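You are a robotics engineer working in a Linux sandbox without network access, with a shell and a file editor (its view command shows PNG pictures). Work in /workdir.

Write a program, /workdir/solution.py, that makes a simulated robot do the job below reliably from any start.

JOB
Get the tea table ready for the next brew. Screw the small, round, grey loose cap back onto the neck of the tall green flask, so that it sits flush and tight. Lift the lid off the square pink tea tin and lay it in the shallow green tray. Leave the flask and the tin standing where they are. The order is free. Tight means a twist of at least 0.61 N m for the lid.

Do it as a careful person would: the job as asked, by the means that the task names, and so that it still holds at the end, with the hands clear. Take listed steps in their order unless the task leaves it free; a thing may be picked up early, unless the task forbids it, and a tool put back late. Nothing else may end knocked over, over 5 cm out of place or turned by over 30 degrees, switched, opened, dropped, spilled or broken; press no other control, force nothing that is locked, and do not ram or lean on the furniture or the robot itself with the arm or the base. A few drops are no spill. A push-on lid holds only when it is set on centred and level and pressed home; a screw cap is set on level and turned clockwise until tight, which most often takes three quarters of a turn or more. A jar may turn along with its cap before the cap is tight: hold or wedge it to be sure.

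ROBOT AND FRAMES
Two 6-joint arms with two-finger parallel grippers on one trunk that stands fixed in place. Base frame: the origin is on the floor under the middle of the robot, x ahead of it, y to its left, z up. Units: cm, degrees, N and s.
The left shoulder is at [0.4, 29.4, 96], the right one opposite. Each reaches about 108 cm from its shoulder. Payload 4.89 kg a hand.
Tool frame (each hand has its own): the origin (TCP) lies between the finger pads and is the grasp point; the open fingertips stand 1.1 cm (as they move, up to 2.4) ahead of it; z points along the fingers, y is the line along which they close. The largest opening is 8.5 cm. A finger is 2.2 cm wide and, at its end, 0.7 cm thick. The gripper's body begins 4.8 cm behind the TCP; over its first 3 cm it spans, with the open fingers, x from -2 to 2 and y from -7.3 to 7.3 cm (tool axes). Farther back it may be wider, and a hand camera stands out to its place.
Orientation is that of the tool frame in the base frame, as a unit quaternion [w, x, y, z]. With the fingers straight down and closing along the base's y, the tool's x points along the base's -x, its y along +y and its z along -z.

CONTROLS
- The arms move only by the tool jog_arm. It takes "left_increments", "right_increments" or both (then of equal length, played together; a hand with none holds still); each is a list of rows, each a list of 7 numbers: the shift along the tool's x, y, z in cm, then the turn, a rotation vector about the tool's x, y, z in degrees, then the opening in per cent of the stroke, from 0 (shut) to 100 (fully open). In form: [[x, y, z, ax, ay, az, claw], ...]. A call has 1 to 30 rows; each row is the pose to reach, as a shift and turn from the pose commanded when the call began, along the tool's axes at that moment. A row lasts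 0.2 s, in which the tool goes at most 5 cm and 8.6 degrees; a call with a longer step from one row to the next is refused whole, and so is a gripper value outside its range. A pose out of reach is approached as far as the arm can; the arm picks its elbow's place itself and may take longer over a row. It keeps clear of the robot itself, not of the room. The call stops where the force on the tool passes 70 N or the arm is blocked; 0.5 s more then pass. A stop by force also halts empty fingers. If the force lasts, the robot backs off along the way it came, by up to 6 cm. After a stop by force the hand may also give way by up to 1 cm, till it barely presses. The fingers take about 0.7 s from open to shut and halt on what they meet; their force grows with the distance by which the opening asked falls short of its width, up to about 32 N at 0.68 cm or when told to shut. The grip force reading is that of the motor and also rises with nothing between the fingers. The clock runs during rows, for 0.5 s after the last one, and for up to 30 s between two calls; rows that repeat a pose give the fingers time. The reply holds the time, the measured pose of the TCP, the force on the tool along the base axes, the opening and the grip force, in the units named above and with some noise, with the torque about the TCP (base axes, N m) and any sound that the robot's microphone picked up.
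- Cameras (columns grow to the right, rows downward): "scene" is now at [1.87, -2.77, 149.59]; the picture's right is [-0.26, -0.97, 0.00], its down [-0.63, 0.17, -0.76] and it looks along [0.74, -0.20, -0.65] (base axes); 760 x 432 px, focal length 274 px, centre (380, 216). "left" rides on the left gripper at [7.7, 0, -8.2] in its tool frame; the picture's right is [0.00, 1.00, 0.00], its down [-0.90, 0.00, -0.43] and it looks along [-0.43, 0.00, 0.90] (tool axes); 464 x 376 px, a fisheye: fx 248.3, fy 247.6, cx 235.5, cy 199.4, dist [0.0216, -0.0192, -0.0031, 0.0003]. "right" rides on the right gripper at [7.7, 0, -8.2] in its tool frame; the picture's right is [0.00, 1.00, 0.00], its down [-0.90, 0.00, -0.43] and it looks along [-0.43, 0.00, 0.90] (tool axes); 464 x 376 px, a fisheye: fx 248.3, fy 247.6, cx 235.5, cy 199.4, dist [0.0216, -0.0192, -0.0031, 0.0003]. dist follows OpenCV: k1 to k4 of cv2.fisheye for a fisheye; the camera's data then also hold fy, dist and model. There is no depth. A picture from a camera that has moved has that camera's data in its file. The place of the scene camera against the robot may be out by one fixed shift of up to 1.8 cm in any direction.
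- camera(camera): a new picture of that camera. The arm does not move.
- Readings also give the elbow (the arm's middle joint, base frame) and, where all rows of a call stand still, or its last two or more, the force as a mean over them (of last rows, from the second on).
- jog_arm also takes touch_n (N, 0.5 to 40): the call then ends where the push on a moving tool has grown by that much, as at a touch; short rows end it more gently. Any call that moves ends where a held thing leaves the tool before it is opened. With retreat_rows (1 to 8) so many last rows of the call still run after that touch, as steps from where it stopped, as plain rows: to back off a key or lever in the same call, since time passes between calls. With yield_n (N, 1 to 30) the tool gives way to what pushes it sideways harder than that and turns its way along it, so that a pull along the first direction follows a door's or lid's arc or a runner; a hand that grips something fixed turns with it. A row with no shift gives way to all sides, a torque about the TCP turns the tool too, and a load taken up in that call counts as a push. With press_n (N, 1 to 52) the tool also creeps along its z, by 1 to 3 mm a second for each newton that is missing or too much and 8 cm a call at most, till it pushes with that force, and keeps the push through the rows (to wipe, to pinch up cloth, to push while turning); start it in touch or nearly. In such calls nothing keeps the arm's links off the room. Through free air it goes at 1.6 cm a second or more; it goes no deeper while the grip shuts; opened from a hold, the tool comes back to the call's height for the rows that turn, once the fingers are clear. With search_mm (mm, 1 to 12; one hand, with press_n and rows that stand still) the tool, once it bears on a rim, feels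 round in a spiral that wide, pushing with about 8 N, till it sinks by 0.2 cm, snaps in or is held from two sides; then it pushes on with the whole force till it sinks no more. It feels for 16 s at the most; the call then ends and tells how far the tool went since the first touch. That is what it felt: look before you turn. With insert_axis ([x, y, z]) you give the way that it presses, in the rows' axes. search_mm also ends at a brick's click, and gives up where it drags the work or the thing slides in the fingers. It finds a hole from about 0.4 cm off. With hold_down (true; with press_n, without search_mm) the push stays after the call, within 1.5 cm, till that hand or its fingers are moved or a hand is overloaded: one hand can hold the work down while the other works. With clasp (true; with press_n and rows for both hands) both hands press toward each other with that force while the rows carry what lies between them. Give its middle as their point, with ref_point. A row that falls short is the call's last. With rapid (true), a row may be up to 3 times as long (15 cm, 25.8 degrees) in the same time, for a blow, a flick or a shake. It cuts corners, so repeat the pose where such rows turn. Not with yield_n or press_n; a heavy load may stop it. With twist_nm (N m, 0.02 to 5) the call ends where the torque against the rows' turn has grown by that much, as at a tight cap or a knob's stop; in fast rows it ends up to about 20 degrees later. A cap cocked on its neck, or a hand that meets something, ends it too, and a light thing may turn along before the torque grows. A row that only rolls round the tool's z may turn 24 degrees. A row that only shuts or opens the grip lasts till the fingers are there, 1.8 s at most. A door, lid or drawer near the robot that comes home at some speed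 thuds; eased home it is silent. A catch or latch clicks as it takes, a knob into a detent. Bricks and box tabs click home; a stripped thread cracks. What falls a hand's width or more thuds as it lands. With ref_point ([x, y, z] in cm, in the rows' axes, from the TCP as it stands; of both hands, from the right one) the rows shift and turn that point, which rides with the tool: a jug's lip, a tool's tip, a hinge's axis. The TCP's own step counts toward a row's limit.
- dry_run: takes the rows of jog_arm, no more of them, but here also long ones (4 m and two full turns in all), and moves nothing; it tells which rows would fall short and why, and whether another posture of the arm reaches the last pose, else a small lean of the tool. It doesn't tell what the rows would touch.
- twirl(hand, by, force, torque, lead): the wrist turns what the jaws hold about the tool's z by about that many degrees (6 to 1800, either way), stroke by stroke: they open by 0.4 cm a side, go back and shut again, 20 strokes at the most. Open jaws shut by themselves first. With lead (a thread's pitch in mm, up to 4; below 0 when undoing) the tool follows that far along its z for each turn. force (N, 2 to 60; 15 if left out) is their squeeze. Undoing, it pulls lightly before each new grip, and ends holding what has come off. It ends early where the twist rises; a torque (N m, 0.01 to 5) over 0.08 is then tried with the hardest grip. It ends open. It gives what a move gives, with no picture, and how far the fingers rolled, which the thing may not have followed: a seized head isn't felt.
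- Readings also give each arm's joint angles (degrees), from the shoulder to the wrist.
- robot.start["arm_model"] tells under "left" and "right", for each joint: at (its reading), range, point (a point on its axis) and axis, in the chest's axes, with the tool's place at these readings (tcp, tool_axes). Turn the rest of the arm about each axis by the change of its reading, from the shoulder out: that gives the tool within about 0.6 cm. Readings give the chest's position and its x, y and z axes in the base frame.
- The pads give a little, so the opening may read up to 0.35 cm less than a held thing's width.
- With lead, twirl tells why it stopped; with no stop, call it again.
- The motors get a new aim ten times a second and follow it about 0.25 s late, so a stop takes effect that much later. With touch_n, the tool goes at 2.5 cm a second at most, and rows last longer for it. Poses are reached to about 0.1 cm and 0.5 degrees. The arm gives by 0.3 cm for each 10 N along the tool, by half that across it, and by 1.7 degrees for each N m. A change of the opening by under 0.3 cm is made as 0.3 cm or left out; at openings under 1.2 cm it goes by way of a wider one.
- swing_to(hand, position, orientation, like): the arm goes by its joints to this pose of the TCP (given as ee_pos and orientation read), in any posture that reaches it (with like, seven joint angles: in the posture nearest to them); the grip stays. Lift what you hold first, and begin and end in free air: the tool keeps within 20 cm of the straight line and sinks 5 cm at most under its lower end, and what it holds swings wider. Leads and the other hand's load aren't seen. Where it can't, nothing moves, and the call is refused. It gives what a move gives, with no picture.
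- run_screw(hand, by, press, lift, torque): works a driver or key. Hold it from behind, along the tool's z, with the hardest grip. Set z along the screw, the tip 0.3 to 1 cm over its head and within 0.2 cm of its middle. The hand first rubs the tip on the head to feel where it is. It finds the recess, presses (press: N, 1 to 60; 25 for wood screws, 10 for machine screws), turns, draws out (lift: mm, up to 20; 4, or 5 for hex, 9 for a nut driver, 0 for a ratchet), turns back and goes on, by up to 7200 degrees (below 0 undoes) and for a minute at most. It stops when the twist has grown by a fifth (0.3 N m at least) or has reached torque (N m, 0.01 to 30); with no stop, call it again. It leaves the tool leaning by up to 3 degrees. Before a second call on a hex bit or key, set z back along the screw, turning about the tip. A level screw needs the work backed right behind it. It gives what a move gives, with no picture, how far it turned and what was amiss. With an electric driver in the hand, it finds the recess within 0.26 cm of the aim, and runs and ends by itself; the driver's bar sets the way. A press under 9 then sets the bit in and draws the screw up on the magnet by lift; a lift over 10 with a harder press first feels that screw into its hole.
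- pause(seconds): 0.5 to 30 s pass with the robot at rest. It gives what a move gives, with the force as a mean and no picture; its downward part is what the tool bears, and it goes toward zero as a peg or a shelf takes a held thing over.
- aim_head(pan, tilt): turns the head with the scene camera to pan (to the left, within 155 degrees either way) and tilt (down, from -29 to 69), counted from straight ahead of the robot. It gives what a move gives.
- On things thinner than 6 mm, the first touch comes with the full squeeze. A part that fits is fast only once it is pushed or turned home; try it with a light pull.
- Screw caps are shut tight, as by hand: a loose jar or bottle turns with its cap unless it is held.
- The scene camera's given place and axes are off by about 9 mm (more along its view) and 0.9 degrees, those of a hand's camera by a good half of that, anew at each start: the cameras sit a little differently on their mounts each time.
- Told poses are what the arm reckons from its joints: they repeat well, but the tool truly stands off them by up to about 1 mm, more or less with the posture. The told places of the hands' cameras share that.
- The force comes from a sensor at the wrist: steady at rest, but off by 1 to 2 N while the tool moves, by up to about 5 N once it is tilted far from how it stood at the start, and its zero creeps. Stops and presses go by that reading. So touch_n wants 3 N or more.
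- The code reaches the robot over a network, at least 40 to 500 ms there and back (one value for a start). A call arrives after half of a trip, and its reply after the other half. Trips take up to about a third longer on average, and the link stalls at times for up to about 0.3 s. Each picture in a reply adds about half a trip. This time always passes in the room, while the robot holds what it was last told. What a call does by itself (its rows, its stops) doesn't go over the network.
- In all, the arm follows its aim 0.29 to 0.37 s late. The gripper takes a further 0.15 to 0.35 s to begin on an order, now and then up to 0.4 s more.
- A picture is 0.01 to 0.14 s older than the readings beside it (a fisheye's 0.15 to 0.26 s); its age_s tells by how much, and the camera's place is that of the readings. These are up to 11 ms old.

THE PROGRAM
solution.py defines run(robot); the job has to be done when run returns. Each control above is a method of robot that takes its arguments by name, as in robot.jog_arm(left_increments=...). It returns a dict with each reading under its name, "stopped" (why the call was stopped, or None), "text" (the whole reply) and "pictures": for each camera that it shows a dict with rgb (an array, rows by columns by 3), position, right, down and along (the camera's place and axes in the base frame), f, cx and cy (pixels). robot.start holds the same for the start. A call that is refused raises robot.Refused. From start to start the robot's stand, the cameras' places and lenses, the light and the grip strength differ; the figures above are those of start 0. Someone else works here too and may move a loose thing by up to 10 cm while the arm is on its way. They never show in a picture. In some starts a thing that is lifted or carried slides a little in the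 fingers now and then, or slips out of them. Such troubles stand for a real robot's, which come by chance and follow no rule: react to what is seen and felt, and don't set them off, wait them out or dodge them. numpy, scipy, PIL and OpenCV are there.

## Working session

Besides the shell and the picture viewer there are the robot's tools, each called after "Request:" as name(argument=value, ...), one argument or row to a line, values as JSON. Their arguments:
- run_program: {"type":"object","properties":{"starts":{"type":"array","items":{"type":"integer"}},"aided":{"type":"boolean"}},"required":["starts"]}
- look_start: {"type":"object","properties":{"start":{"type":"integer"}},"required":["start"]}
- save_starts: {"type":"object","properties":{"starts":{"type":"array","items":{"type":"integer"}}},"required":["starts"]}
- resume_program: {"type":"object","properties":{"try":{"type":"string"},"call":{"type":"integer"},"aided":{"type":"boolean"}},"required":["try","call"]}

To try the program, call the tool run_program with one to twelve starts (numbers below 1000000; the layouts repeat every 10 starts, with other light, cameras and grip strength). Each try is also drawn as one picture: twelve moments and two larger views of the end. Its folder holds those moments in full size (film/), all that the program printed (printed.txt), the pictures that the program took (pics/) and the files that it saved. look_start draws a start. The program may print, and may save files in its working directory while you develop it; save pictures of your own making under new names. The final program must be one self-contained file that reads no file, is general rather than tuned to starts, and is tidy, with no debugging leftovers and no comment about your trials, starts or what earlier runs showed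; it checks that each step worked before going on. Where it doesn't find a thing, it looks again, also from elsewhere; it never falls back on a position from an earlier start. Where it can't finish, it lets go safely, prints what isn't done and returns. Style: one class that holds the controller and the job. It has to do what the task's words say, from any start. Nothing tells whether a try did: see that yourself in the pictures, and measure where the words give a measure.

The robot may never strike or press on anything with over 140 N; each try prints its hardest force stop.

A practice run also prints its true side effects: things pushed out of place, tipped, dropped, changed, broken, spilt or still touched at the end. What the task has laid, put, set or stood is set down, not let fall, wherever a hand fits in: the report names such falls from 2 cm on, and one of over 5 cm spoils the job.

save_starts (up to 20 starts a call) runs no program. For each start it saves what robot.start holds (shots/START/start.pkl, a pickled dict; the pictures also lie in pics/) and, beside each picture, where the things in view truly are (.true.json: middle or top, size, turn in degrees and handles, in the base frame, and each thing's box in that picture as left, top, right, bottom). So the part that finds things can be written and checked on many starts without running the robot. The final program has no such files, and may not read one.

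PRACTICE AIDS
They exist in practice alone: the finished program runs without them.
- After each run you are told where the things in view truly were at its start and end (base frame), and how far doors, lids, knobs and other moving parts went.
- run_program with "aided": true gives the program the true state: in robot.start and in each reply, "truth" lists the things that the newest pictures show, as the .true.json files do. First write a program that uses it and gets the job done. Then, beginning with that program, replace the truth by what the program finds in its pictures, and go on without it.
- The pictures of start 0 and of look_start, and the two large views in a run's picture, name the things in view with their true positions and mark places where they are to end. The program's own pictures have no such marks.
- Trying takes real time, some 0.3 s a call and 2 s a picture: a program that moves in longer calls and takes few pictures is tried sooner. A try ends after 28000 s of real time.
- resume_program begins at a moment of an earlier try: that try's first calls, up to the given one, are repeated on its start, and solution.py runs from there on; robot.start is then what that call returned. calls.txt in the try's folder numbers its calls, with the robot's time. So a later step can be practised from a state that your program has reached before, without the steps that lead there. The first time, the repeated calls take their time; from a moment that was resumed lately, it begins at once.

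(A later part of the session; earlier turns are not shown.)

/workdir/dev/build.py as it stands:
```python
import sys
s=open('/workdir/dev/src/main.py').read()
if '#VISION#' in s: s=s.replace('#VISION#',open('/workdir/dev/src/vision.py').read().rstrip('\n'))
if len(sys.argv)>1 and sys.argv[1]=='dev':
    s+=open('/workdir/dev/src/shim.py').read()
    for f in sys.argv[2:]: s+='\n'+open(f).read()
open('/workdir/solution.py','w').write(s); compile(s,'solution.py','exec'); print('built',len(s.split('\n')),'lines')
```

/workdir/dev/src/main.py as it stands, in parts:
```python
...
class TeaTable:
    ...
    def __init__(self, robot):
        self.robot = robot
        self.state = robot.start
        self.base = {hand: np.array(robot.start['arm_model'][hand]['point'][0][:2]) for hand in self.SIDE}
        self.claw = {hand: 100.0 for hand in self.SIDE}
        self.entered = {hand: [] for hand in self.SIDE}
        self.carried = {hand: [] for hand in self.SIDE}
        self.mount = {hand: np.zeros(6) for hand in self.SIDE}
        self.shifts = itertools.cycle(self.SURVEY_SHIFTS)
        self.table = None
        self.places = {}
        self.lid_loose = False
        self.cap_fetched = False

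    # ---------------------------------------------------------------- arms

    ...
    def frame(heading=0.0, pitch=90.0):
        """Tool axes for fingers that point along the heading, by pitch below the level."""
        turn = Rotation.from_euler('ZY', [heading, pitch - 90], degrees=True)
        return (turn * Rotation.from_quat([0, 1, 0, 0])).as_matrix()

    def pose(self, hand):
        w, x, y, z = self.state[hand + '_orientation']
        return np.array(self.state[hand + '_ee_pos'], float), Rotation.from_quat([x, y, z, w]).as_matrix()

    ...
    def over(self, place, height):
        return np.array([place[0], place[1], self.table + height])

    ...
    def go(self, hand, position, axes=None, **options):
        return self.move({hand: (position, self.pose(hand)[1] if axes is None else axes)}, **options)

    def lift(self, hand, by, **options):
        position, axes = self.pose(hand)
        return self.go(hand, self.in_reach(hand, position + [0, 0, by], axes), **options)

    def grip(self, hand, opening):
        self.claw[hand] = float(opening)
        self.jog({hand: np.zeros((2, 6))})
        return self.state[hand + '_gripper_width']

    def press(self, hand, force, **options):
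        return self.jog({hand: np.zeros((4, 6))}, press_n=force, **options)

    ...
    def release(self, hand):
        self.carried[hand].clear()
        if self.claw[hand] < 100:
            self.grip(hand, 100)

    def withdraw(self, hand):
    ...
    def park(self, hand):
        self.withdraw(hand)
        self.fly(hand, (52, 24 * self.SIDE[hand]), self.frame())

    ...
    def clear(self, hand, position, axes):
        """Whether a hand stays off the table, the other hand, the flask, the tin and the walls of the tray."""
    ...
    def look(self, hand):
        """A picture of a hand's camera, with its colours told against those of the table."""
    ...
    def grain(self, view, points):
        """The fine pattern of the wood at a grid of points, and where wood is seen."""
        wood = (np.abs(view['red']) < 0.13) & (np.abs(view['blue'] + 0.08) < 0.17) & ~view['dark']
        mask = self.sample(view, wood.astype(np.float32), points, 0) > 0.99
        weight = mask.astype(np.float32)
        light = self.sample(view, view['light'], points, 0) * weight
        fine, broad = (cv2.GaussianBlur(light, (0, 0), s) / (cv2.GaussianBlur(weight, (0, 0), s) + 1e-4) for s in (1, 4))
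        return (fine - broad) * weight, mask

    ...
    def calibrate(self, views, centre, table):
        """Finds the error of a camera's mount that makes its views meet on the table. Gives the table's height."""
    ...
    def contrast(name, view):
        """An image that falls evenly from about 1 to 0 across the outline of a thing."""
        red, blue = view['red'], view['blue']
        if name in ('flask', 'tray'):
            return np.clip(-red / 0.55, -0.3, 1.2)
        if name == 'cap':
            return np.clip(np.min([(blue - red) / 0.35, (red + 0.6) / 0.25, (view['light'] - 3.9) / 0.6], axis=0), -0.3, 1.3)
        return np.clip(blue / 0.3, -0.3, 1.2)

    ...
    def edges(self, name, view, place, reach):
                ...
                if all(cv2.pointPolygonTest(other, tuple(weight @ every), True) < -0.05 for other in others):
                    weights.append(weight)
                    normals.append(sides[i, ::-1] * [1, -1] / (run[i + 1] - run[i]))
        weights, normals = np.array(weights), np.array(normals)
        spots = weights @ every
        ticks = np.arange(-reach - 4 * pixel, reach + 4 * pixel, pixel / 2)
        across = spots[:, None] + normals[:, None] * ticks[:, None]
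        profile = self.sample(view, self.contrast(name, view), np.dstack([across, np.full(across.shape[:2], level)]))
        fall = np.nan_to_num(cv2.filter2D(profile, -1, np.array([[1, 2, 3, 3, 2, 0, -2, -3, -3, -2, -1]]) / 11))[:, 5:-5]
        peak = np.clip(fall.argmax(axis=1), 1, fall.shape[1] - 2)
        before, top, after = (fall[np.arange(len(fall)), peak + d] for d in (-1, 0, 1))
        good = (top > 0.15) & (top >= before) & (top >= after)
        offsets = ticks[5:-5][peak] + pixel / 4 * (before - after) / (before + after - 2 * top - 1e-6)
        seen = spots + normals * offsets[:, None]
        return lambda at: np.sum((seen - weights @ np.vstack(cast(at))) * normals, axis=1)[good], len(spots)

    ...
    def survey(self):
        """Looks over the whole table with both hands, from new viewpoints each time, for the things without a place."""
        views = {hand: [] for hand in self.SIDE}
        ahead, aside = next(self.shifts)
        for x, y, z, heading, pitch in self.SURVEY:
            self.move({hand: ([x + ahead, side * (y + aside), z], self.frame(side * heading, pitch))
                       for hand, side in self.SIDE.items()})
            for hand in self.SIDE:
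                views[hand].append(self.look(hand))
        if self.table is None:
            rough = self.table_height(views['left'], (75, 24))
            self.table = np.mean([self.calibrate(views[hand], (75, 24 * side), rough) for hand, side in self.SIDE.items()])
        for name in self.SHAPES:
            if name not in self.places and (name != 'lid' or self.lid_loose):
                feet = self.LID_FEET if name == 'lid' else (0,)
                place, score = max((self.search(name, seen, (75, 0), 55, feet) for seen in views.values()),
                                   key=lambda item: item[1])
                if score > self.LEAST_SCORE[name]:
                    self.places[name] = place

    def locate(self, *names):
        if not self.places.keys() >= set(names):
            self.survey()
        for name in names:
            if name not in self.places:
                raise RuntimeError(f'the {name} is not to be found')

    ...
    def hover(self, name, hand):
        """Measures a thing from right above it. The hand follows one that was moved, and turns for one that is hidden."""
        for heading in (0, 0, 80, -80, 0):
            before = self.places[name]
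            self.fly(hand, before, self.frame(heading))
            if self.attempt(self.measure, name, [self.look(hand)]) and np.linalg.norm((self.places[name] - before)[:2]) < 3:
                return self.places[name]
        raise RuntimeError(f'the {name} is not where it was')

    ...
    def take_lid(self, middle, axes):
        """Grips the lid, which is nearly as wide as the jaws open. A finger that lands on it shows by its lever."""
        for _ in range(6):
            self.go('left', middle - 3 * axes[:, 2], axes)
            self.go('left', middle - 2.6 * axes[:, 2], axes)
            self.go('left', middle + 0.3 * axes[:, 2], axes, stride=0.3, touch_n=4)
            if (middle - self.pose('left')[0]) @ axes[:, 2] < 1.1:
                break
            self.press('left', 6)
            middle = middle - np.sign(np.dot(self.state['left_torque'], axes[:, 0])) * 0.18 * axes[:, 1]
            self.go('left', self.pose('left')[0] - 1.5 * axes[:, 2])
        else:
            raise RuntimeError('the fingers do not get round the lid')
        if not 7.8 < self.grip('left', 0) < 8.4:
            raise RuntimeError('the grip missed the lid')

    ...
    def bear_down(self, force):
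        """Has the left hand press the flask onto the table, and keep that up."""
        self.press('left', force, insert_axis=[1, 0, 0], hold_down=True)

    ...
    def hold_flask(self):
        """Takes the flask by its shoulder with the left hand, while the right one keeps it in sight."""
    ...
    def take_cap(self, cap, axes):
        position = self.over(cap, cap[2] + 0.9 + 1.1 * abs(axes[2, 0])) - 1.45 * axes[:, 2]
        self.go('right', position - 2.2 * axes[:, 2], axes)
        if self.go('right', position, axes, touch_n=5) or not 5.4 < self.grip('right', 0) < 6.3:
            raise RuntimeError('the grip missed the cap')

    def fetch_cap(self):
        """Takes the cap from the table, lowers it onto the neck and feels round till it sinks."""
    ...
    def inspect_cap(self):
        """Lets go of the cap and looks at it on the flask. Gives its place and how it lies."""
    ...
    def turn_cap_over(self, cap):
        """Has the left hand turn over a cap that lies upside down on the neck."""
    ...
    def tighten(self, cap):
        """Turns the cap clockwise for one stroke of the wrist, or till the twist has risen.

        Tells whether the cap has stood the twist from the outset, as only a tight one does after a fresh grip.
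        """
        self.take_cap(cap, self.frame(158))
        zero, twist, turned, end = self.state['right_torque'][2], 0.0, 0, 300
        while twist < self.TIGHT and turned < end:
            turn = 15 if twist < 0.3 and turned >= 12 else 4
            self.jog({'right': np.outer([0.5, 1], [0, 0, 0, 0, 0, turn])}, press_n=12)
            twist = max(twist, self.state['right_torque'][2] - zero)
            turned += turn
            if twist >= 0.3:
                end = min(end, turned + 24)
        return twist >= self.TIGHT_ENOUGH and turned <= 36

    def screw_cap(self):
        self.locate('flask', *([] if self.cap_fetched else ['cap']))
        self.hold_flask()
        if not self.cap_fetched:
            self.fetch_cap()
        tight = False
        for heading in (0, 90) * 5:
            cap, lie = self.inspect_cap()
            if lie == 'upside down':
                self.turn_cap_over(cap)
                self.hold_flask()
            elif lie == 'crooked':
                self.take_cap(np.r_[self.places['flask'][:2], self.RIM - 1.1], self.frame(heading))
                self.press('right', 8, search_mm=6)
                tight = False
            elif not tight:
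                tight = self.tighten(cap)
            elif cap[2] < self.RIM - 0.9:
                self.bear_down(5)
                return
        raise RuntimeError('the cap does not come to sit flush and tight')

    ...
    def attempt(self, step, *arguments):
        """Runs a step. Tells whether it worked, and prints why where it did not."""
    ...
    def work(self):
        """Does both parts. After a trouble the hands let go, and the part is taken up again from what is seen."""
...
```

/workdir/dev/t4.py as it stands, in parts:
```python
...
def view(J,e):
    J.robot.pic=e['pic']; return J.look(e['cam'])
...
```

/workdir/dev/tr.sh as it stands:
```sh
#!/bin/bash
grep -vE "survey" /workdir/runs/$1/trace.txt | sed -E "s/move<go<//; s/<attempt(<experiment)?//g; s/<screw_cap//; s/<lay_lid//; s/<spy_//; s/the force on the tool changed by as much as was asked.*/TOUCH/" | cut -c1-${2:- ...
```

```bash
cd /workdir/dev; for s in 0 1 2 3 4 5 6; do echo -n "$s: "; grep -E "choose_grip|inspect_cap \[|tighten \[|TRUE \('tea|search_mm" ../runs/027_start$s/trace.txt | sed -E "s/ +/ /g; s/choose_grip \['right', 30\]/grip/; s/inspect_cap \[\] \[\[[-0-9.]+, [-0-9.]+, ([0-9.]+).*\], '([a-z ]+)'\]/\2 \1/; s/.*search_mm.*/SEARCH/; s/TRUE \('tea ([a-z]+)', \([^)]*\)\)/\1/; s/tighten \[\]//" | tr '\n' ';'; echo; done; python build.py; awk 'length>120 {print FILENAME": "FNR}' ../solution.py
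```

```text
0:  grip [60, 76, 0]; grip [60, 76, 0];SEARCH; flask (75.0, -14.9, 92.9, 0.0, 0); seated 24.52;  [False]; seated 24.28;  [True]; seated 24.27;
1:  grip [30, 76, 0]; grip [30, 76, 0];SEARCH; seated 24.7;  [False]; seated 24.41;  [True]; seated 24.44;
2:  grip [90, 76, 0]; grip [90, 76, 0]; seated 24.95;  [False]; flask (74.9, -10.1, 92.9, 0.0, 0); seated 24.65;  [True]; seated 24.69;
3:  grip [0, 90, 0]; flask (75.1, -14.9, 92.9, 0.0, 0); grip [0, 90, 0];SEARCH; seated 24.78;  [False]; flask (75.1, -14.9, 92.9, -1.0, 0); seated 24.48;  [True]; seated 24.52;
4:  grip [0, 90, 0]; grip [0, 90, 0]; flask (70.0, -10.1, 92.9, 0.0, 0); seated 24.81;  [False]; flask (69.9, -10.1, 92.9, 0.0, 0); seated 24.51;  [True]; flask (70.0, -10.1, 92.9, 0.0, 0); seated 24.51;
5:  grip [0, 90, 0]; grip [0, 90, 0]; seated 24.64;  [False]; flask (75.1, -10.0, 92.9, -1.0, 0); seated 24.36;  [True]; flask (75.0, -10.0, 92.9, -1.0, 0); seated 24.36;
6:  grip [60, 76, 0]; grip [60, 76, 0];SEARCH; flask (75.1, -15.0, 92.9, 0.0, 0); seated 24.89;  [False]; flask (75.0, -15.0, 92.9, 0.0, 0); seated 24.61;  [True]; seated 24.61;
built 750 lines
../solution.py: 252
../solution.py: 340
../solution.py: 420
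../solution.py: 455
../solution.py: 484
../solution.py: 488
```

```bash
cd /workdir/dev; python - <<'E'
p='/workdir/dev/src/main.py'; s=open(p).read()
def rep(a,b):
    global s
    assert s.count(a)==1,(s.count(a),a); s=s.replace(a,b)
rep("""        fine, broad = (cv2.GaussianBlur(light, (0, 0), s) / (cv2.GaussianBlur(weight, (0, 0), s) + 1e-4) for s in (1, 4))
""","""        fine, broad = (cv2.GaussianBlur(light, (0, 0), sigma) / (cv2.GaussianBlur(weight, (0, 0), sigma) + 1e-4)
                       for sigma in (1, 4))
""")
rep("""            return np.clip(np.min([(blue - red) / 0.35, (red + 0.6) / 0.25, (view['light'] - 3.9) / 0.6], axis=0), -0.3, 1.3)
""","""            grey, not_green, bright = (blue - red) / 0.35, (red + 0.6) / 0.25, (view['light'] - 3.9) / 0.6
            return np.clip(np.min([grey, not_green, bright], axis=0), -0.3, 1.3)
""")
rep("""        fall = np.nan_to_num(cv2.filter2D(profile, -1, np.array([[1, 2, 3, 3, 2, 0, -2, -3, -3, -2, -1]]) / 11))[:, 5:-5]
""","""        kernel = np.array([[1, 2, 3, 3, 2, 0, -2, -3, -3, -2, -1]]) / 11
        fall = np.nan_to_num(cv2.filter2D(profile, -1, kernel))[:, 5:-5]
""")
rep("""            self.table = np.mean([self.calibrate(views[hand], (75, 24 * side), rough) for hand, side in self.SIDE.items()])
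""","""            heights = [self.calibrate(views[hand], (75, 24 * side), rough) for hand, side in self.SIDE.items()]
            self.table = np.mean(heights)
""")
rep('''        """Measures a thing from right above it. The hand follows one that was moved, and turns for one that is hidden."""
''','''        """Measures a thing from above. The hand follows one that was moved, and turns round one that is hidden."""
''')
rep("""            if self.attempt(self.measure, name, [self.look(hand)]) and np.linalg.norm((self.places[name] - before)[:2]) < 3:
""","""            seen = self.attempt(self.measure, name, [self.look(hand)])
            if seen and np.linalg.norm(self.places[name][:2] - before[:2]) < 3:
""")
rep("""            elif cap[2] < self.RIM - 0.9:
                self.bear_down(5)
""","""            else:
                self.bear_down(5)
""")
open(p,'w').write(s)
E
cat > x10.py <<'E'
def experiment(s):
    # the cap is let fall during the carry
    np.set_printoptions(suppress=True)
    k=CASES[int(round(s.robot.start['left_ee_pos'][0]*100))]
    inner=s.carry; n=[0]
    def carry(hand,position,axes=None,**o):
        if hand=='right':
            n[0]+=1
            call,share=DROP[k]
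            if n[0]==call:
                p,a=s.pose(hand); inner(hand,p+share*(position-p),axes); s.grip(hand,100); s.grip(hand,0); print('let fall at',s.pose(hand)[0])
        return inner(hand,position,axes,**o)
    s.carry=carry
    s.lay_lid=lambda:None
    s.work()
DROP=[(1,.3),(1,1),(2,.3),(2,.6),(2,.8),(2,.9),(2,1),(2,.7),(1,.6),(2,.5),(2,.95),(2,.85)]
CASES={k:i for i,k in enumerate([3629,5143,4472,3574,3607,5146,3693,4345,5185,4461,4456,4988])}
E
python build.py dev x10.py
```

```text
built 826 lines
```

Request:
run_program(
  starts=[0,1,2,3,4,5,6,7],
  aided=true,
)

```text
start 0: the program ran to its end; ended at 303 s after 198 calls; force stops 0; side effects: none; picture: runs/028_start0/film.png
truly, at the start (base frame, cm): tea flask middle [75.0, -15.0, 92.9], turned 0.0 degrees; tea tin middle [77.0, 5.0, 85.6], turned 0.0 degrees
truly, at the end (base frame, cm): tea flask middle [74.9, -14.9, 92.9], turned -3.0 degrees; tea tin middle [77.0, 5.0, 85.6], turned 0.0 degrees; lid middle [74.9, -14.9, 105.3], turned 98.0 degrees; lid middle [77.0, 5.0, 90.7], turned 0.0 degrees; kit tray middle [73.0, 22.0, 81.5], turned 0.0 degrees
truly, parts that move: kettle lid turns from 0 (shut) to 82 (open) degrees: -0 at the start, -0 to -0 on the way, -0 at the end; kettle switch turns from 0 (shut) to 14 (open) degrees: 0 at the start, 0 to 0 on the way, 0 at the end; first aid drawer slides from 0 (shut) to 312 (open) mm: 0 at the start, 0 to 0 on the way, 0 at the end
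let fall at [ 79.98 -29.85  90.77]
Trouble: the right hand has lost its load
Trouble: the cap is not on the flask
The lid lies in the tray and the cap is tight.

start 1: the program ran to its end; ended at 370 s after 197 calls; force stops 0; side effects: none; picture: runs/028_start1/film.png
truly, at the start (base frame, cm): tea flask middle [70.0, -10.0, 92.9], turned 0.0 degrees; tea tin middle [72.0, 10.0, 85.6], turned 0.0 degrees; lid middle [72.0, 10.0, 90.7], turned 0.0 degrees; kit tray middle [68.0, 27.0, 81.5], turned 0.0 degrees
truly, at the end (base frame, cm): tea flask middle [70.0, -10.1, 92.9], turned 1.0 degrees; tea tin middle [72.0, 10.0, 85.6], turned 0.0 degrees; lid middle [70.0, -10.1, 105.3], turned 99.0 degrees; lid middle [72.0, 10.0, 90.7], turned 0.0 degrees; kit tray middle [68.0, 27.0, 81.5], turned 0.0 degrees
truly, parts that move: kettle lid turns from 0 (shut) to 82 (open) degrees: -0 at the start, -0 to -0 on the way, -0 at the end; first aid drawer slides from 0 (shut) to 312 (open) mm: 0 at the start, 0 to 0 on the way, 0 at the end; kettle switch turns from 0 (shut) to 14 (open) degrees: 0 at the start, 0 to 0 on the way, 0 at the end
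let fall at [ 75.13 -25.05 110.33]
Trouble: the right hand has lost its load
Trouble: the cap is not on the flask
The lid lies in the tray and the cap is tight.

start 2: the program ran to its end; ended at 341 s after 199 calls; force stops 0; side effects: none; picture: runs/028_start2/film.png
truly, at the start (base frame, cm): tea flask middle [75.0, -10.0, 92.9], turned 0.0 degrees; tea tin middle [77.0, 10.0, 85.6], turned 0.0 degrees
truly, at the end (base frame, cm): tea flask middle [75.0, -10.0, 92.9], turned 2.0 degrees; tea tin middle [77.0, 10.0, 85.6], turned 0.0 degrees; lid middle [75.0, -10.0, 105.3], turned 98.0 degrees; lid middle [77.0, 10.0, 90.7], turned 0.0 degrees; kit tray middle [73.0, 27.0, 81.5], turned 0.0 degrees
truly, parts that move: first aid drawer slides from 0 (shut) to 312 (open) mm: 0 at the start, 0 to 0 on the way, 0 at the end; kettle lid turns from 0 (shut) to 82 (open) degrees: -0 at the start, -0 to -0 on the way, -0 at the end; kettle switch turns from 0 (shut) to 14 (open) degrees: 0 at the start, 0 to 0 on the way, 0 at the end
let fall at [ 78.59 -20.56 110.48]
Trouble: the right hand has lost its load
Trouble: the cap is not on the flask
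The lid lies in the tray and the cap is tight.

start 3: the program ran to its end; ended at 342 s after 199 calls; force stops 0; side effects: none; picture: runs/028_start3/film.png
truly, at the start (base frame, cm): tea flask middle [75.0, -15.0, 92.9], turned 0.0 degrees; tea tin middle [77.0, 5.0, 85.6], turned 0.0 degrees
truly, at the end (base frame, cm): tea flask middle [75.2, -14.8, 92.9], turned 0.0 degrees; tea tin middle [77.0, 5.0, 85.6], turned 0.0 degrees; lid middle [75.2, -14.8, 105.3], turned 109.0 degrees; lid middle [77.0, 5.0, 90.7], turned 0.0 degrees; kit tray middle [73.0, 22.0, 81.5], turned 0.0 degrees
truly, parts that move: kettle lid turns from 0 (shut) to 82 (open) degrees: -0 at the start, -0 to -0 on the way, -0 at the end; kettle switch turns from 0 (shut) to 14 (open) degrees: 0 at the start, 0 to 0 on the way, 0 at the end; first aid drawer slides from 0 (shut) to 312 (open) mm: 0 at the start, 0 to 0 on the way, 0 at the end
let fall at [ 77.08 -20.94 110.32]
Trouble: the right hand has lost its load
Trouble: the cap is not on the flask
The lid lies in the tray and the cap is tight.

start 4: the program ran to its end; ended at 281 s after 167 calls; force stops 0; side effects: tea flask/cap on the floor; picture: runs/028_start4/film.png
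truly, at the start (base frame, cm): tea flask middle [70.0, -10.0, 92.9], turned 0.0 degrees; tea tin middle [72.0, 10.0, 85.6], turned 0.0 degrees
truly, at the end (base frame, cm): tea flask middle [70.1, -9.9, 92.9], turned 4.0 degrees; tea tin middle [72.0, 10.0, 85.6], turned 0.0 degrees; lid middle [72.0, 10.0, 90.7], turned 0.0 degrees; kit tray middle [68.0, 27.0, 81.5], turned 0.0 degrees
truly, parts that move: kettle lid turns from 0 (shut) to 82 (open) degrees: -0 at the start, -0 to -0 on the way, -0 at the end; first aid drawer slides from 0 (shut) to 312 (open) mm: 0 at the start, 0 to 0 on the way, 0 at the end; kettle switch turns from 0 (shut) to 14 (open) degrees: 0 at the start, 0 to 0 on the way, 0 at the end
let fall at [ 70.91 -13.15 110.21]
Trouble: the right hand has lost its load
Trouble: the cap is not on the flask
Trouble: the cap is not to be found
Trouble: the cap is not to be found
Trouble: the cap is not to be found
Trouble: the cap is not to be found
Not done: screwing the cap on tight

start 5: the program ran to its end; ended at 261 s after 167 calls; force stops 0; side effects: tea flask/cap on the floor; picture: runs/028_start5/film.png
truly, at the start (base frame, cm): tea flask middle [75.0, -10.0, 92.9], turned 0.0 degrees; tea tin middle [77.0, 10.0, 85.6], turned 0.0 degrees; lid middle [77.0, 10.0, 90.7], turned 0.0 degrees
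truly, at the end (base frame, cm): tea flask middle [75.0, -9.8, 92.9], turned 4.0 degrees; tea tin middle [77.0, 10.0, 85.6], turned 0.0 degrees; lid middle [77.0, 10.0, 90.7], turned 0.0 degrees; kit tray middle [73.0, 27.0, 81.5], turned 0.0 degrees
truly, parts that move: first aid drawer slides from 0 (shut) to 312 (open) mm: 0 at the start, 0 to 0 on the way, 0 at the end; kettle lid turns from 0 (shut) to 82 (open) degrees: -0 at the start, -0 to -0 on the way, -0 at the end; kettle switch turns from 0 (shut) to 14 (open) degrees: 0 at the start, 0 to 0 on the way, 0 at the end
let fall at [ 75.82 -11.55 110.29]
Trouble: the right hand has lost its load
Trouble: the cap is not on the flask
Trouble: the cap is not to be found
Trouble: the cap is not to be found
Trouble: the cap is not to be found
Trouble: the cap is not to be found
Not done: screwing the cap on tight

start 6: the program ran to its end; ended at 213 s after 141 calls; force stops 0; side effects: none; picture: runs/028_start6/film.png
truly, at the start (base frame, cm): tea flask middle [75.0, -15.0, 92.9], turned 0.0 degrees; tea tin middle [77.0, 5.0, 85.6], turned 0.0 degrees
truly, at the end (base frame, cm): tea flask middle [75.0, -15.0, 92.9], turned 2.0 degrees; tea tin middle [77.0, 5.0, 85.6], turned 0.0 degrees; lid middle [75.0, -15.0, 105.3], turned 102.0 degrees; lid middle [77.0, 5.0, 90.7], turned 0.0 degrees; kit tray middle [73.0, 22.0, 81.5], turned 0.0 degrees
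truly, parts that move: kettle lid turns from 0 (shut) to 82 (open) degrees: -0 at the start, -0 to -0 on the way, -0 at the end; kettle switch turns from 0 (shut) to 14 (open) degrees: 0 at the start, 0 to 0 on the way, 0 at the end; first aid drawer slides from 0 (shut) to 312 (open) mm: 0 at the start, 0 to 0 on the way, 0 at the end
let fall at [ 74.99 -15.14 110.56]
Trouble: the right hand has lost its load
The lid lies in the tray and the cap is tight.

start 7: the program ran to its end; ended at 347 s after 203 calls; force stops 0; side effects: none; picture: runs/028_start7/film.png
truly, at the start (base frame, cm): tea flask middle [70.0, -10.0, 92.9], turned 0.0 degrees; tea tin middle [72.0, 10.0, 85.6], turned 0.0 degrees; lid middle [75.0, -25.0, 80.9], turned 0.0 degrees
truly, at the end (base frame, cm): tea flask middle [70.1, -9.7, 92.9], turned 2.0 degrees; tea tin middle [72.0, 10.0, 85.6], turned 0.0 degrees; lid middle [70.1, -9.7, 105.3], turned 91.0 degrees; lid middle [72.0, 10.0, 90.7], turned 0.0 degrees; kit tray middle [68.0, 27.0, 81.5], turned 0.0 degrees
truly, parts that move: kettle lid turns from 0 (shut) to 82 (open) degrees: -0 at the start, -0 to -0 on the way, -0 at the end; first aid drawer slides from 0 (shut) to 312 (open) mm: 0 at the start, 0 to 0 on the way, 0 at the end; kettle switch turns from 0 (shut) to 14 (open) degrees: 0 at the start, 0 to 0 on the way, 0 at the end
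let fall at [ 71.47 -14.29 110.34]
Trouble: the right hand has lost its load
Trouble: the cap is not on the flask
The lid lies in the tray and the cap is tight.
```

```bash
cd /workdir/dev; for s in 0 1 2 3 6 7; do echo -n "$s: "; grep -E "inspect_cap \[|tighten \[|TRUE \('(tea|lid)|search_mm" ../runs/028_start$s/trace.txt | sed -E "s/ +/ /g; s/choose_grip \['right', 30\]/grip/; s/inspect_cap \[\] \[\[[-0-9.]+, [-0-9.]+, ([0-9.]+).*\], '([a-z ]+)'\]/\2 \1/; s/.*search_mm.*/SEARCH/; s/TRUE \('(tea )?([a-z]+)', \([^)]*\)\)/\2/; s/tighten \[\]//" | tr '\n' ';'; echo; done; ./tr.sh 028_start4 200 | grep -A4 "grip<release<withdraw<park.* L " | head -12;  ./tr.sh 028_start3 200 | grep -E "^[0-9]+ t[0-9.]+ tighten" | sed -E 's/\{[^}]*\}//; s/ T\[[-0-9.]*, [-0-9.]*, / Tz[/' | tail -14 | cut -c1-130
```

```text
0:  flask (74.9, -15.0, 92.9, -2.0, 0); lid (80.0, -29.8, 80.9, 0.0, 0); flask (74.9, -15.1, 92.9, -3.0, 0); flask (74.9, -15.0, 92.9, -2.0, 0);SEARCH; lid (74.9, -15.0, 105.5, 0.0, 0); seated 24.64;  [False]; flask (74.9, -14.9, 92.9, -2.0, 0); lid (74.9, -14.9, 105.3, 100.0, 0); seated 24.33;  [True]; lid (74.9, -14.9, 105.3, 98.0, 0); seated 24.35;
1:  lid (75.1, -25.1, 80.9, 0.0, 0); flask (70.0, -10.0, 92.9, 1.0, 0); lid (70.0, -10.0, 105.5, 0.0, 0); seated 24.7;  [False]; flask (70.0, -10.1, 92.9, 1.0, 0); lid (70.0, -10.1, 105.3, 99.0, 0); seated 24.42;  [True]; lid (70.0, -10.1, 105.3, 98.0, 0); seated 24.46;
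2:  flask (75.0, -9.9, 92.9, 1.0, 0); lid (79.1, -20.9, 80.9, -1.0, 0); flask (75.1, -9.9, 92.9, 2.0, 0);SEARCH; flask (75.1, -10.0, 92.9, 2.0, 0); lid (75.1, -10.0, 105.5, -2.0, 0); seated 24.85;  [False]; flask (75.0, -10.0, 92.9, 2.0, 0); lid (75.0, -10.0, 105.3, 99.0, 0); seated 24.58;  [True]; lid (75.0, -10.0, 105.3, 98.0, 0); seated 24.58;
3:  flask (75.1, -14.9, 92.9, 0.0, 0); lid (81.6, -42.8, 80.9, 14.0, 0); flask (75.1, -14.9, 92.9, 1.0, 0); flask (75.2, -14.8, 92.9, 1.0, 0); lid (75.2, -14.8, 105.6, 14.0, 0); seated 24.77;  [False]; lid (75.2, -14.8, 105.3, 114.0, 0); seated 24.5;  [True]; flask (75.2, -14.8, 92.9, 0.0, 0); lid (75.2, -14.8, 105.3, 109.0, 0); seated 24.49;
6:  flask (75.0, -14.9, 92.9, 2.0, 0); lid (75.0, -14.9, 105.5, 6.0, 0); seated 24.82;  [False]; flask (75.0, -15.0, 92.9, 2.0, 0); lid (75.0, -15.0, 105.3, 102.0, 0); seated 24.51;  [True]; seated 24.56;
7:  flask (70.0, -9.9, 92.9, 1.0, 0); lid (74.8, -17.1, 80.9, -7.0, 0); flask (70.0, -9.8, 92.9, 2.0, 0); flask (70.1, -9.8, 92.9, 2.0, 0);SEARCH; lid (70.1, -9.8, 105.5, -7.0, 0); seated 24.85;  [False]; flask (70.1, -9.7, 92.9, 2.0, 0); lid (70.1, -9.7, 105.3, 92.0, 0); seated 24.57;  [True]; lid (70.1, -9.7, 105.3, 90.0, 0); seated 24.6;
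48 t87.2 grip<release<withdraw<park   L [69.93, -10.1, 101.27] F[2.6, -3.1, 10.2] T[0.22, 0.38, 0.43] w8.57 g0.0 j-0.4
49 t88.9 withdraw<park   L [65.17, -7.34, 101.57] F[1.4, -2.8, 2.5] T[0.12, 0.38, 0.4] w8.51 g0.0 j0.4
50 t90.5 withdraw<park   L [62.12, -5.54, 101.96] F[2.1, -3.2, 2.7] T[0.13, 0.39, 0.41] w8.51 g0.1 j0.5
51 t92.1 withdraw<park   L [58.53, -3.56, 101.81] F[1.3, -2.4, 2.4] T[0.1, 0.35, 0.36] w8.51 g0.0 j-0.3
52 t94.1 withdraw<park   L [52.59, -0.21, 112.93] F[0.9, -3.1, 2.5] T[0.1, 0.36, 0.45] w8.51 g0.1 j-0.2
--
93 t165.1 grip<release<withdraw<park   L [69.94, -10.02, 101.28] F[3.4, -3.2, 9.5] T[0.21, 0.44, 0.41] w8.57 g0.3 j-0.1
94 t166.6 withdraw<park   L [65.02, -7.38, 101.57] F[0.7, -2.8, 2.9] T[0.14, 0.42, 0.45] w8.51 g0.1 j-0.2
95 t168.2 withdraw<park   L [62.01, -5.59, 101.98] F[1.0, -2.9, 3.5] T[0.18, 0.49, 0.45] w8.51 g0.0 j-0.1
96 t169.8 withdraw<park   L [58.5, -3.48, 101.86] F[0.9, -3.2, 3.2] T[0.16, 0.46, 0.5] w8.51 g0.0 j0.5
97 t171.9 withdraw<park   L [52.43, -0.21, 113.02] F[1.4, -2.9, 2.7] T[0.12, 0.39, 0.41] w8.51 g0.0 j0.0
162 t271.9 tighten   R [75.32, -14.85, 106.88] F[4.5, -2.2, 9.2] Tz[0.06] w5.8 g39.3 j29.8(L z102.58 F22.5 w7.12 g32.7)
163 t273.1 tighten   R [75.29, -14.85, 106.87] F[4.7, -4.0, 10.0] Tz[0.06] w5.8 g38.9 j44.8(L z102.58 F23.2 w7.12 g32.2)
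164 t274.4 tighten   R [75.25, -14.84, 106.85] F[4.9, -4.5, 11.7] Tz[0.06] w5.8 g39.3 j59.9(L z102.58 F23.3 w7.12 g32.5)
165 t275.7 tighten   R [75.22, -14.85, 106.83] F[5.8, -4.1, 10.6] Tz[0.04] w5.8 g39.8 j74.8(L z102.61 F23.6 w7.12 g32.1)
166 t276.9 tighten   R [75.21, -14.87, 106.81] F[4.7, -4.6, 10.4] Tz[0.04] w5.8 g39.3 j89.9(L z102.61 F23.8 w7.12 g31.9)
167 t278.2 tighten   R [75.17, -14.86, 106.82] F[2.5, -5.7, 11.2] Tz[0.48] w5.8 g39.9 j103.8(L z102.62 F23.3 w7.12 g32.2)
168 t279.4 tighten   R [75.17, -14.85, 106.81] F[1.8, -6.1, 12.2] Tz[0.63] w5.8 g39.5 j107.4(L z102.62 F22.8 w7.12 g31.9)
169 t280.7 tighten   R [75.15, -14.84, 106.8] F[1.4, -6.3, 10.2] Tz[0.77] w5.8 g39.7 j111.5(L z102.62 F23.2 w7.12 g31.9)
170 t281.9 tighten   R [75.15, -14.75, 106.75] F[1.4, -1.8, 10.8] Tz[0.59] w5.8 g39.3 j115.8(L z102.61 F23.4 w7.12 g32.1)
171 t283.2 tighten   R [75.2, -14.59, 106.73] F[3.0, 0.2, 11.7] Tz[0.51] w5.8 g40.6 j120.0(L z102.62 F23.2 w7.12 g32.1)
172 t285.1 tighten   R [75.27, -14.52, 106.72] F[6.2, 4.1, 9.6] Tz[0.5] w5.76 g37.5 j124.0(L z102.62 F25.4 w7.12 g39.5)
173 t286.4 tighten   R [75.23, -14.61, 106.68] F[4.8, 0.5, 11.7] Tz[0.72] w5.72 g36.3 j127.4(L z102.62 F25.3 w7.12 g39.0)
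182 t308.2 tighten   R [74.98, -14.64, 106.77] F[-1.7, 0.0, 12.4] Tz[0.94] w5.76 g39.5 j-144.2(L z102.64 F23.3 w7.09 g38.2)
183 t309.4 tighten   R [74.99, -14.63, 106.78] F[-2.0, -0.7, 12.7] Tz[1.12] w5.76 g39.8 j-140.6(L z102.65 F23.9 w7.09 g38.0)
```

```bash
cd /workdir/dev; python - <<'E'
p='/workdir/dev/src/main.py'; s=open(p).read()
def rep(a,b):
    global s
    assert s.count(a)==1,(s.count(a),a); s=s.replace(a,b)
rep("""        self.carried[hand].clear()
        if self.claw""","""        self.carried[hand].clear()
        if hand == 'left' and self.bearing > 4:
            self.bear_down(4)
        if self.claw""")
rep("""        self.press('left', force, insert_axis""","""        self.bearing = force
        self.press('left', force, insert_axis""")
rep("""        self.lid_loose = False
        self.cap_fetched = False

""","""        self.bearing = 0
        self.lid_loose = False
        self.cap_fetched = False

""")
rep("""                self.bear_down(5)
                return""","""                return""")
rep("""        self.take_cap(cap, self.frame(158))
        zero, twist, turned, end = self.state['right_torque'][2], 0.0, 0, 300
""","""        zero, twist, turned, end = self.state['right_torque'][2], 0.0, 0, 300
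        self.take_cap(cap, self.frame(158))
""")
rep("""            self.go('left', middle + 0.3 * axes[:, 2], axes, stride=0.3, touch_n=4)
""","""            zero = np.array(self.state['left_torque'])
            self.go('left', middle + 0.3 * axes[:, 2], axes, stride=0.3, touch_n=4)
""")
rep("np.sign(np.dot(self.state['left_torque'], axes[:, 0]))","np.sign((self.state['left_torque'] - zero) @ axes[:, 0])")
open(p,'w').write(s)
E
cat > x11.py <<'E'
def experiment(s):
    # the cap is laid upside down on the table, then the job is done
    np.set_printoptions(suppress=True,precision=2)
    s.locate('flask','cap'); home=s.places['cap'].copy(); s.hold_flask(); s.fetch_cap(); cap,lie=s.inspect_cap()
    s.turn_cap_over(cap); s.hover('flask','right'); cap,lie=s.inspect_cap(); print('flipped',cap,lie)
    s.take_cap(cap,s.frame()); s.lift('right',2); s.go('right',s.over(home,30)); s.go('right',s.over(home,4)); s.go('right',s.over(home,1),stride=.3,touch_n=3); s.release('right'); s.park('right'); s.park('left')
    s.places.clear(); s.cap_fetched=False
    s.lay_lid=lambda:None
    s.work()
E
python build.py dev x11.py
```

```text
built 822 lines
```

Request:
run_program(
  starts=[0,1,2,3],
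  aided=true,
)

```text
start 0: the program ran to its end; ended at 412 s after 229 calls; force stops 0; side effects: none; picture: runs/029_start0/film.png
truly, at the start (base frame, cm): tea flask middle [75.0, -15.0, 92.9], turned 0.0 degrees; tea tin middle [77.0, 5.0, 85.6], turned 0.0 degrees
truly, at the end (base frame, cm): tea flask middle [75.3, -15.0, 92.9], turned 0.0 degrees; tea tin middle [77.0, 5.0, 85.6], turned 0.0 degrees; lid middle [75.3, -15.0, 105.3], turned 94.0 degrees; lid middle [77.0, 5.0, 90.7], turned 0.0 degrees; kit tray middle [73.0, 22.0, 81.5], turned 0.0 degrees
truly, parts that move: kettle lid turns from 0 (shut) to 82 (open) degrees: -0 at the start, -0 to -0 on the way, -0 at the end; kettle switch turns from 0 (shut) to 14 (open) degrees: 0 at the start, 0 to 0 on the way, 0 at the end; first aid drawer slides from 0 (shut) to 312 (open) mm: 0 at the start, 0 to 0 on the way, 0 at the end
flipped [ 74.99 -14.77  25.69   0.     0.     0.  ] upside down
The lid lies in the tray and the cap is tight.

start 1: the program ran to its end; ended at 488 s after 228 calls; force stops 0; side effects: none; picture: runs/029_start1/film.png
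truly, at the start (base frame, cm): tea flask middle [70.0, -10.0, 92.9], turned 0.0 degrees; tea tin middle [72.0, 10.0, 85.6], turned 0.0 degrees; lid middle [72.0, 10.0, 90.7], turned 0.0 degrees; kit tray middle [68.0, 27.0, 81.5], turned 0.0 degrees
truly, at the end (base frame, cm): tea flask middle [70.1, -10.4, 92.9], turned -1.0 degrees; tea tin middle [72.0, 10.0, 85.6], turned 0.0 degrees; lid middle [70.1, -10.4, 105.3], turned 95.0 degrees; lid middle [72.0, 10.0, 90.7], turned 0.0 degrees; kit tray middle [68.0, 27.0, 81.5], turned 0.0 degrees
truly, parts that move: kettle lid turns from 0 (shut) to 82 (open) degrees: -0 at the start, -0 to -0 on the way, -0 at the end; first aid drawer slides from 0 (shut) to 312 (open) mm: 0 at the start, 0 to 0 on the way, 0 at the end; kettle switch turns from 0 (shut) to 14 (open) degrees: 0 at the start, 0 to 0 on the way, 0 at the end
flipped [70.92 -9.95 22.64  0.    0.    0.  ] crooked
The lid lies in the tray and the cap is tight.

start 2: the program ran to its end; ended at 432 s after 229 calls; force stops 0; side effects: none; picture: runs/029_start2/film.png
truly, at the start (base frame, cm): tea flask middle [75.0, -10.0, 92.9], turned 0.0 degrees; tea tin middle [77.0, 10.0, 85.6], turned 0.0 degrees
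truly, at the end (base frame, cm): tea flask middle [75.3, -10.3, 92.9], turned 0.0 degrees; tea tin middle [77.0, 10.0, 85.6], turned 0.0 degrees; lid middle [75.3, -10.3, 105.3], turned 95.0 degrees; lid middle [77.0, 10.0, 90.7], turned 0.0 degrees; kit tray middle [73.0, 27.0, 81.5], turned 0.0 degrees
truly, parts that move: first aid drawer slides from 0 (shut) to 312 (open) mm: 0 at the start, 0 to 0 on the way, 0 at the end; kettle lid turns from 0 (shut) to 82 (open) degrees: -0 at the start, -0 to -0 on the way, -0 at the end; kettle switch turns from 0 (shut) to 14 (open) degrees: 0 at the start, 0 to 0 on the way, 0 at the end
flipped [ 75.1  -10.01  25.97   0.     0.     0.  ] upside down
The lid lies in the tray and the cap is tight.

start 3: the program ran to its end; ended at 470 s after 229 calls; force stops 0; side effects: none; picture: runs/029_start3/film.png
truly, at the start (base frame, cm): tea flask middle [75.0, -15.0, 92.9], turned 0.0 degrees; tea tin middle [77.0, 5.0, 85.6], turned 0.0 degrees
truly, at the end (base frame, cm): tea flask middle [75.6, -14.9, 92.9], turned -1.0 degrees; tea tin middle [77.0, 5.0, 85.6], turned 0.0 degrees; lid middle [75.6, -14.9, 105.3], turned 94.0 degrees; lid middle [77.0, 5.0, 90.7], turned 0.0 degrees; kit tray middle [73.0, 22.0, 81.5], turned 0.0 degrees
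truly, parts that move: kettle lid turns from 0 (shut) to 82 (open) degrees: -0 at the start, -0 to -0 on the way, -0 at the end; kettle switch turns from 0 (shut) to 14 (open) degrees: 0 at the start, 0 to 0 on the way, 0 at the end; first aid drawer slides from 0 (shut) to 312 (open) mm: 0 at the start, 0 to 0 on the way, 0 at the end
flipped [ 75.12 -14.86  25.98   0.     0.     0.  ] upside down
The lid lies in the tray and the cap is tight.
```

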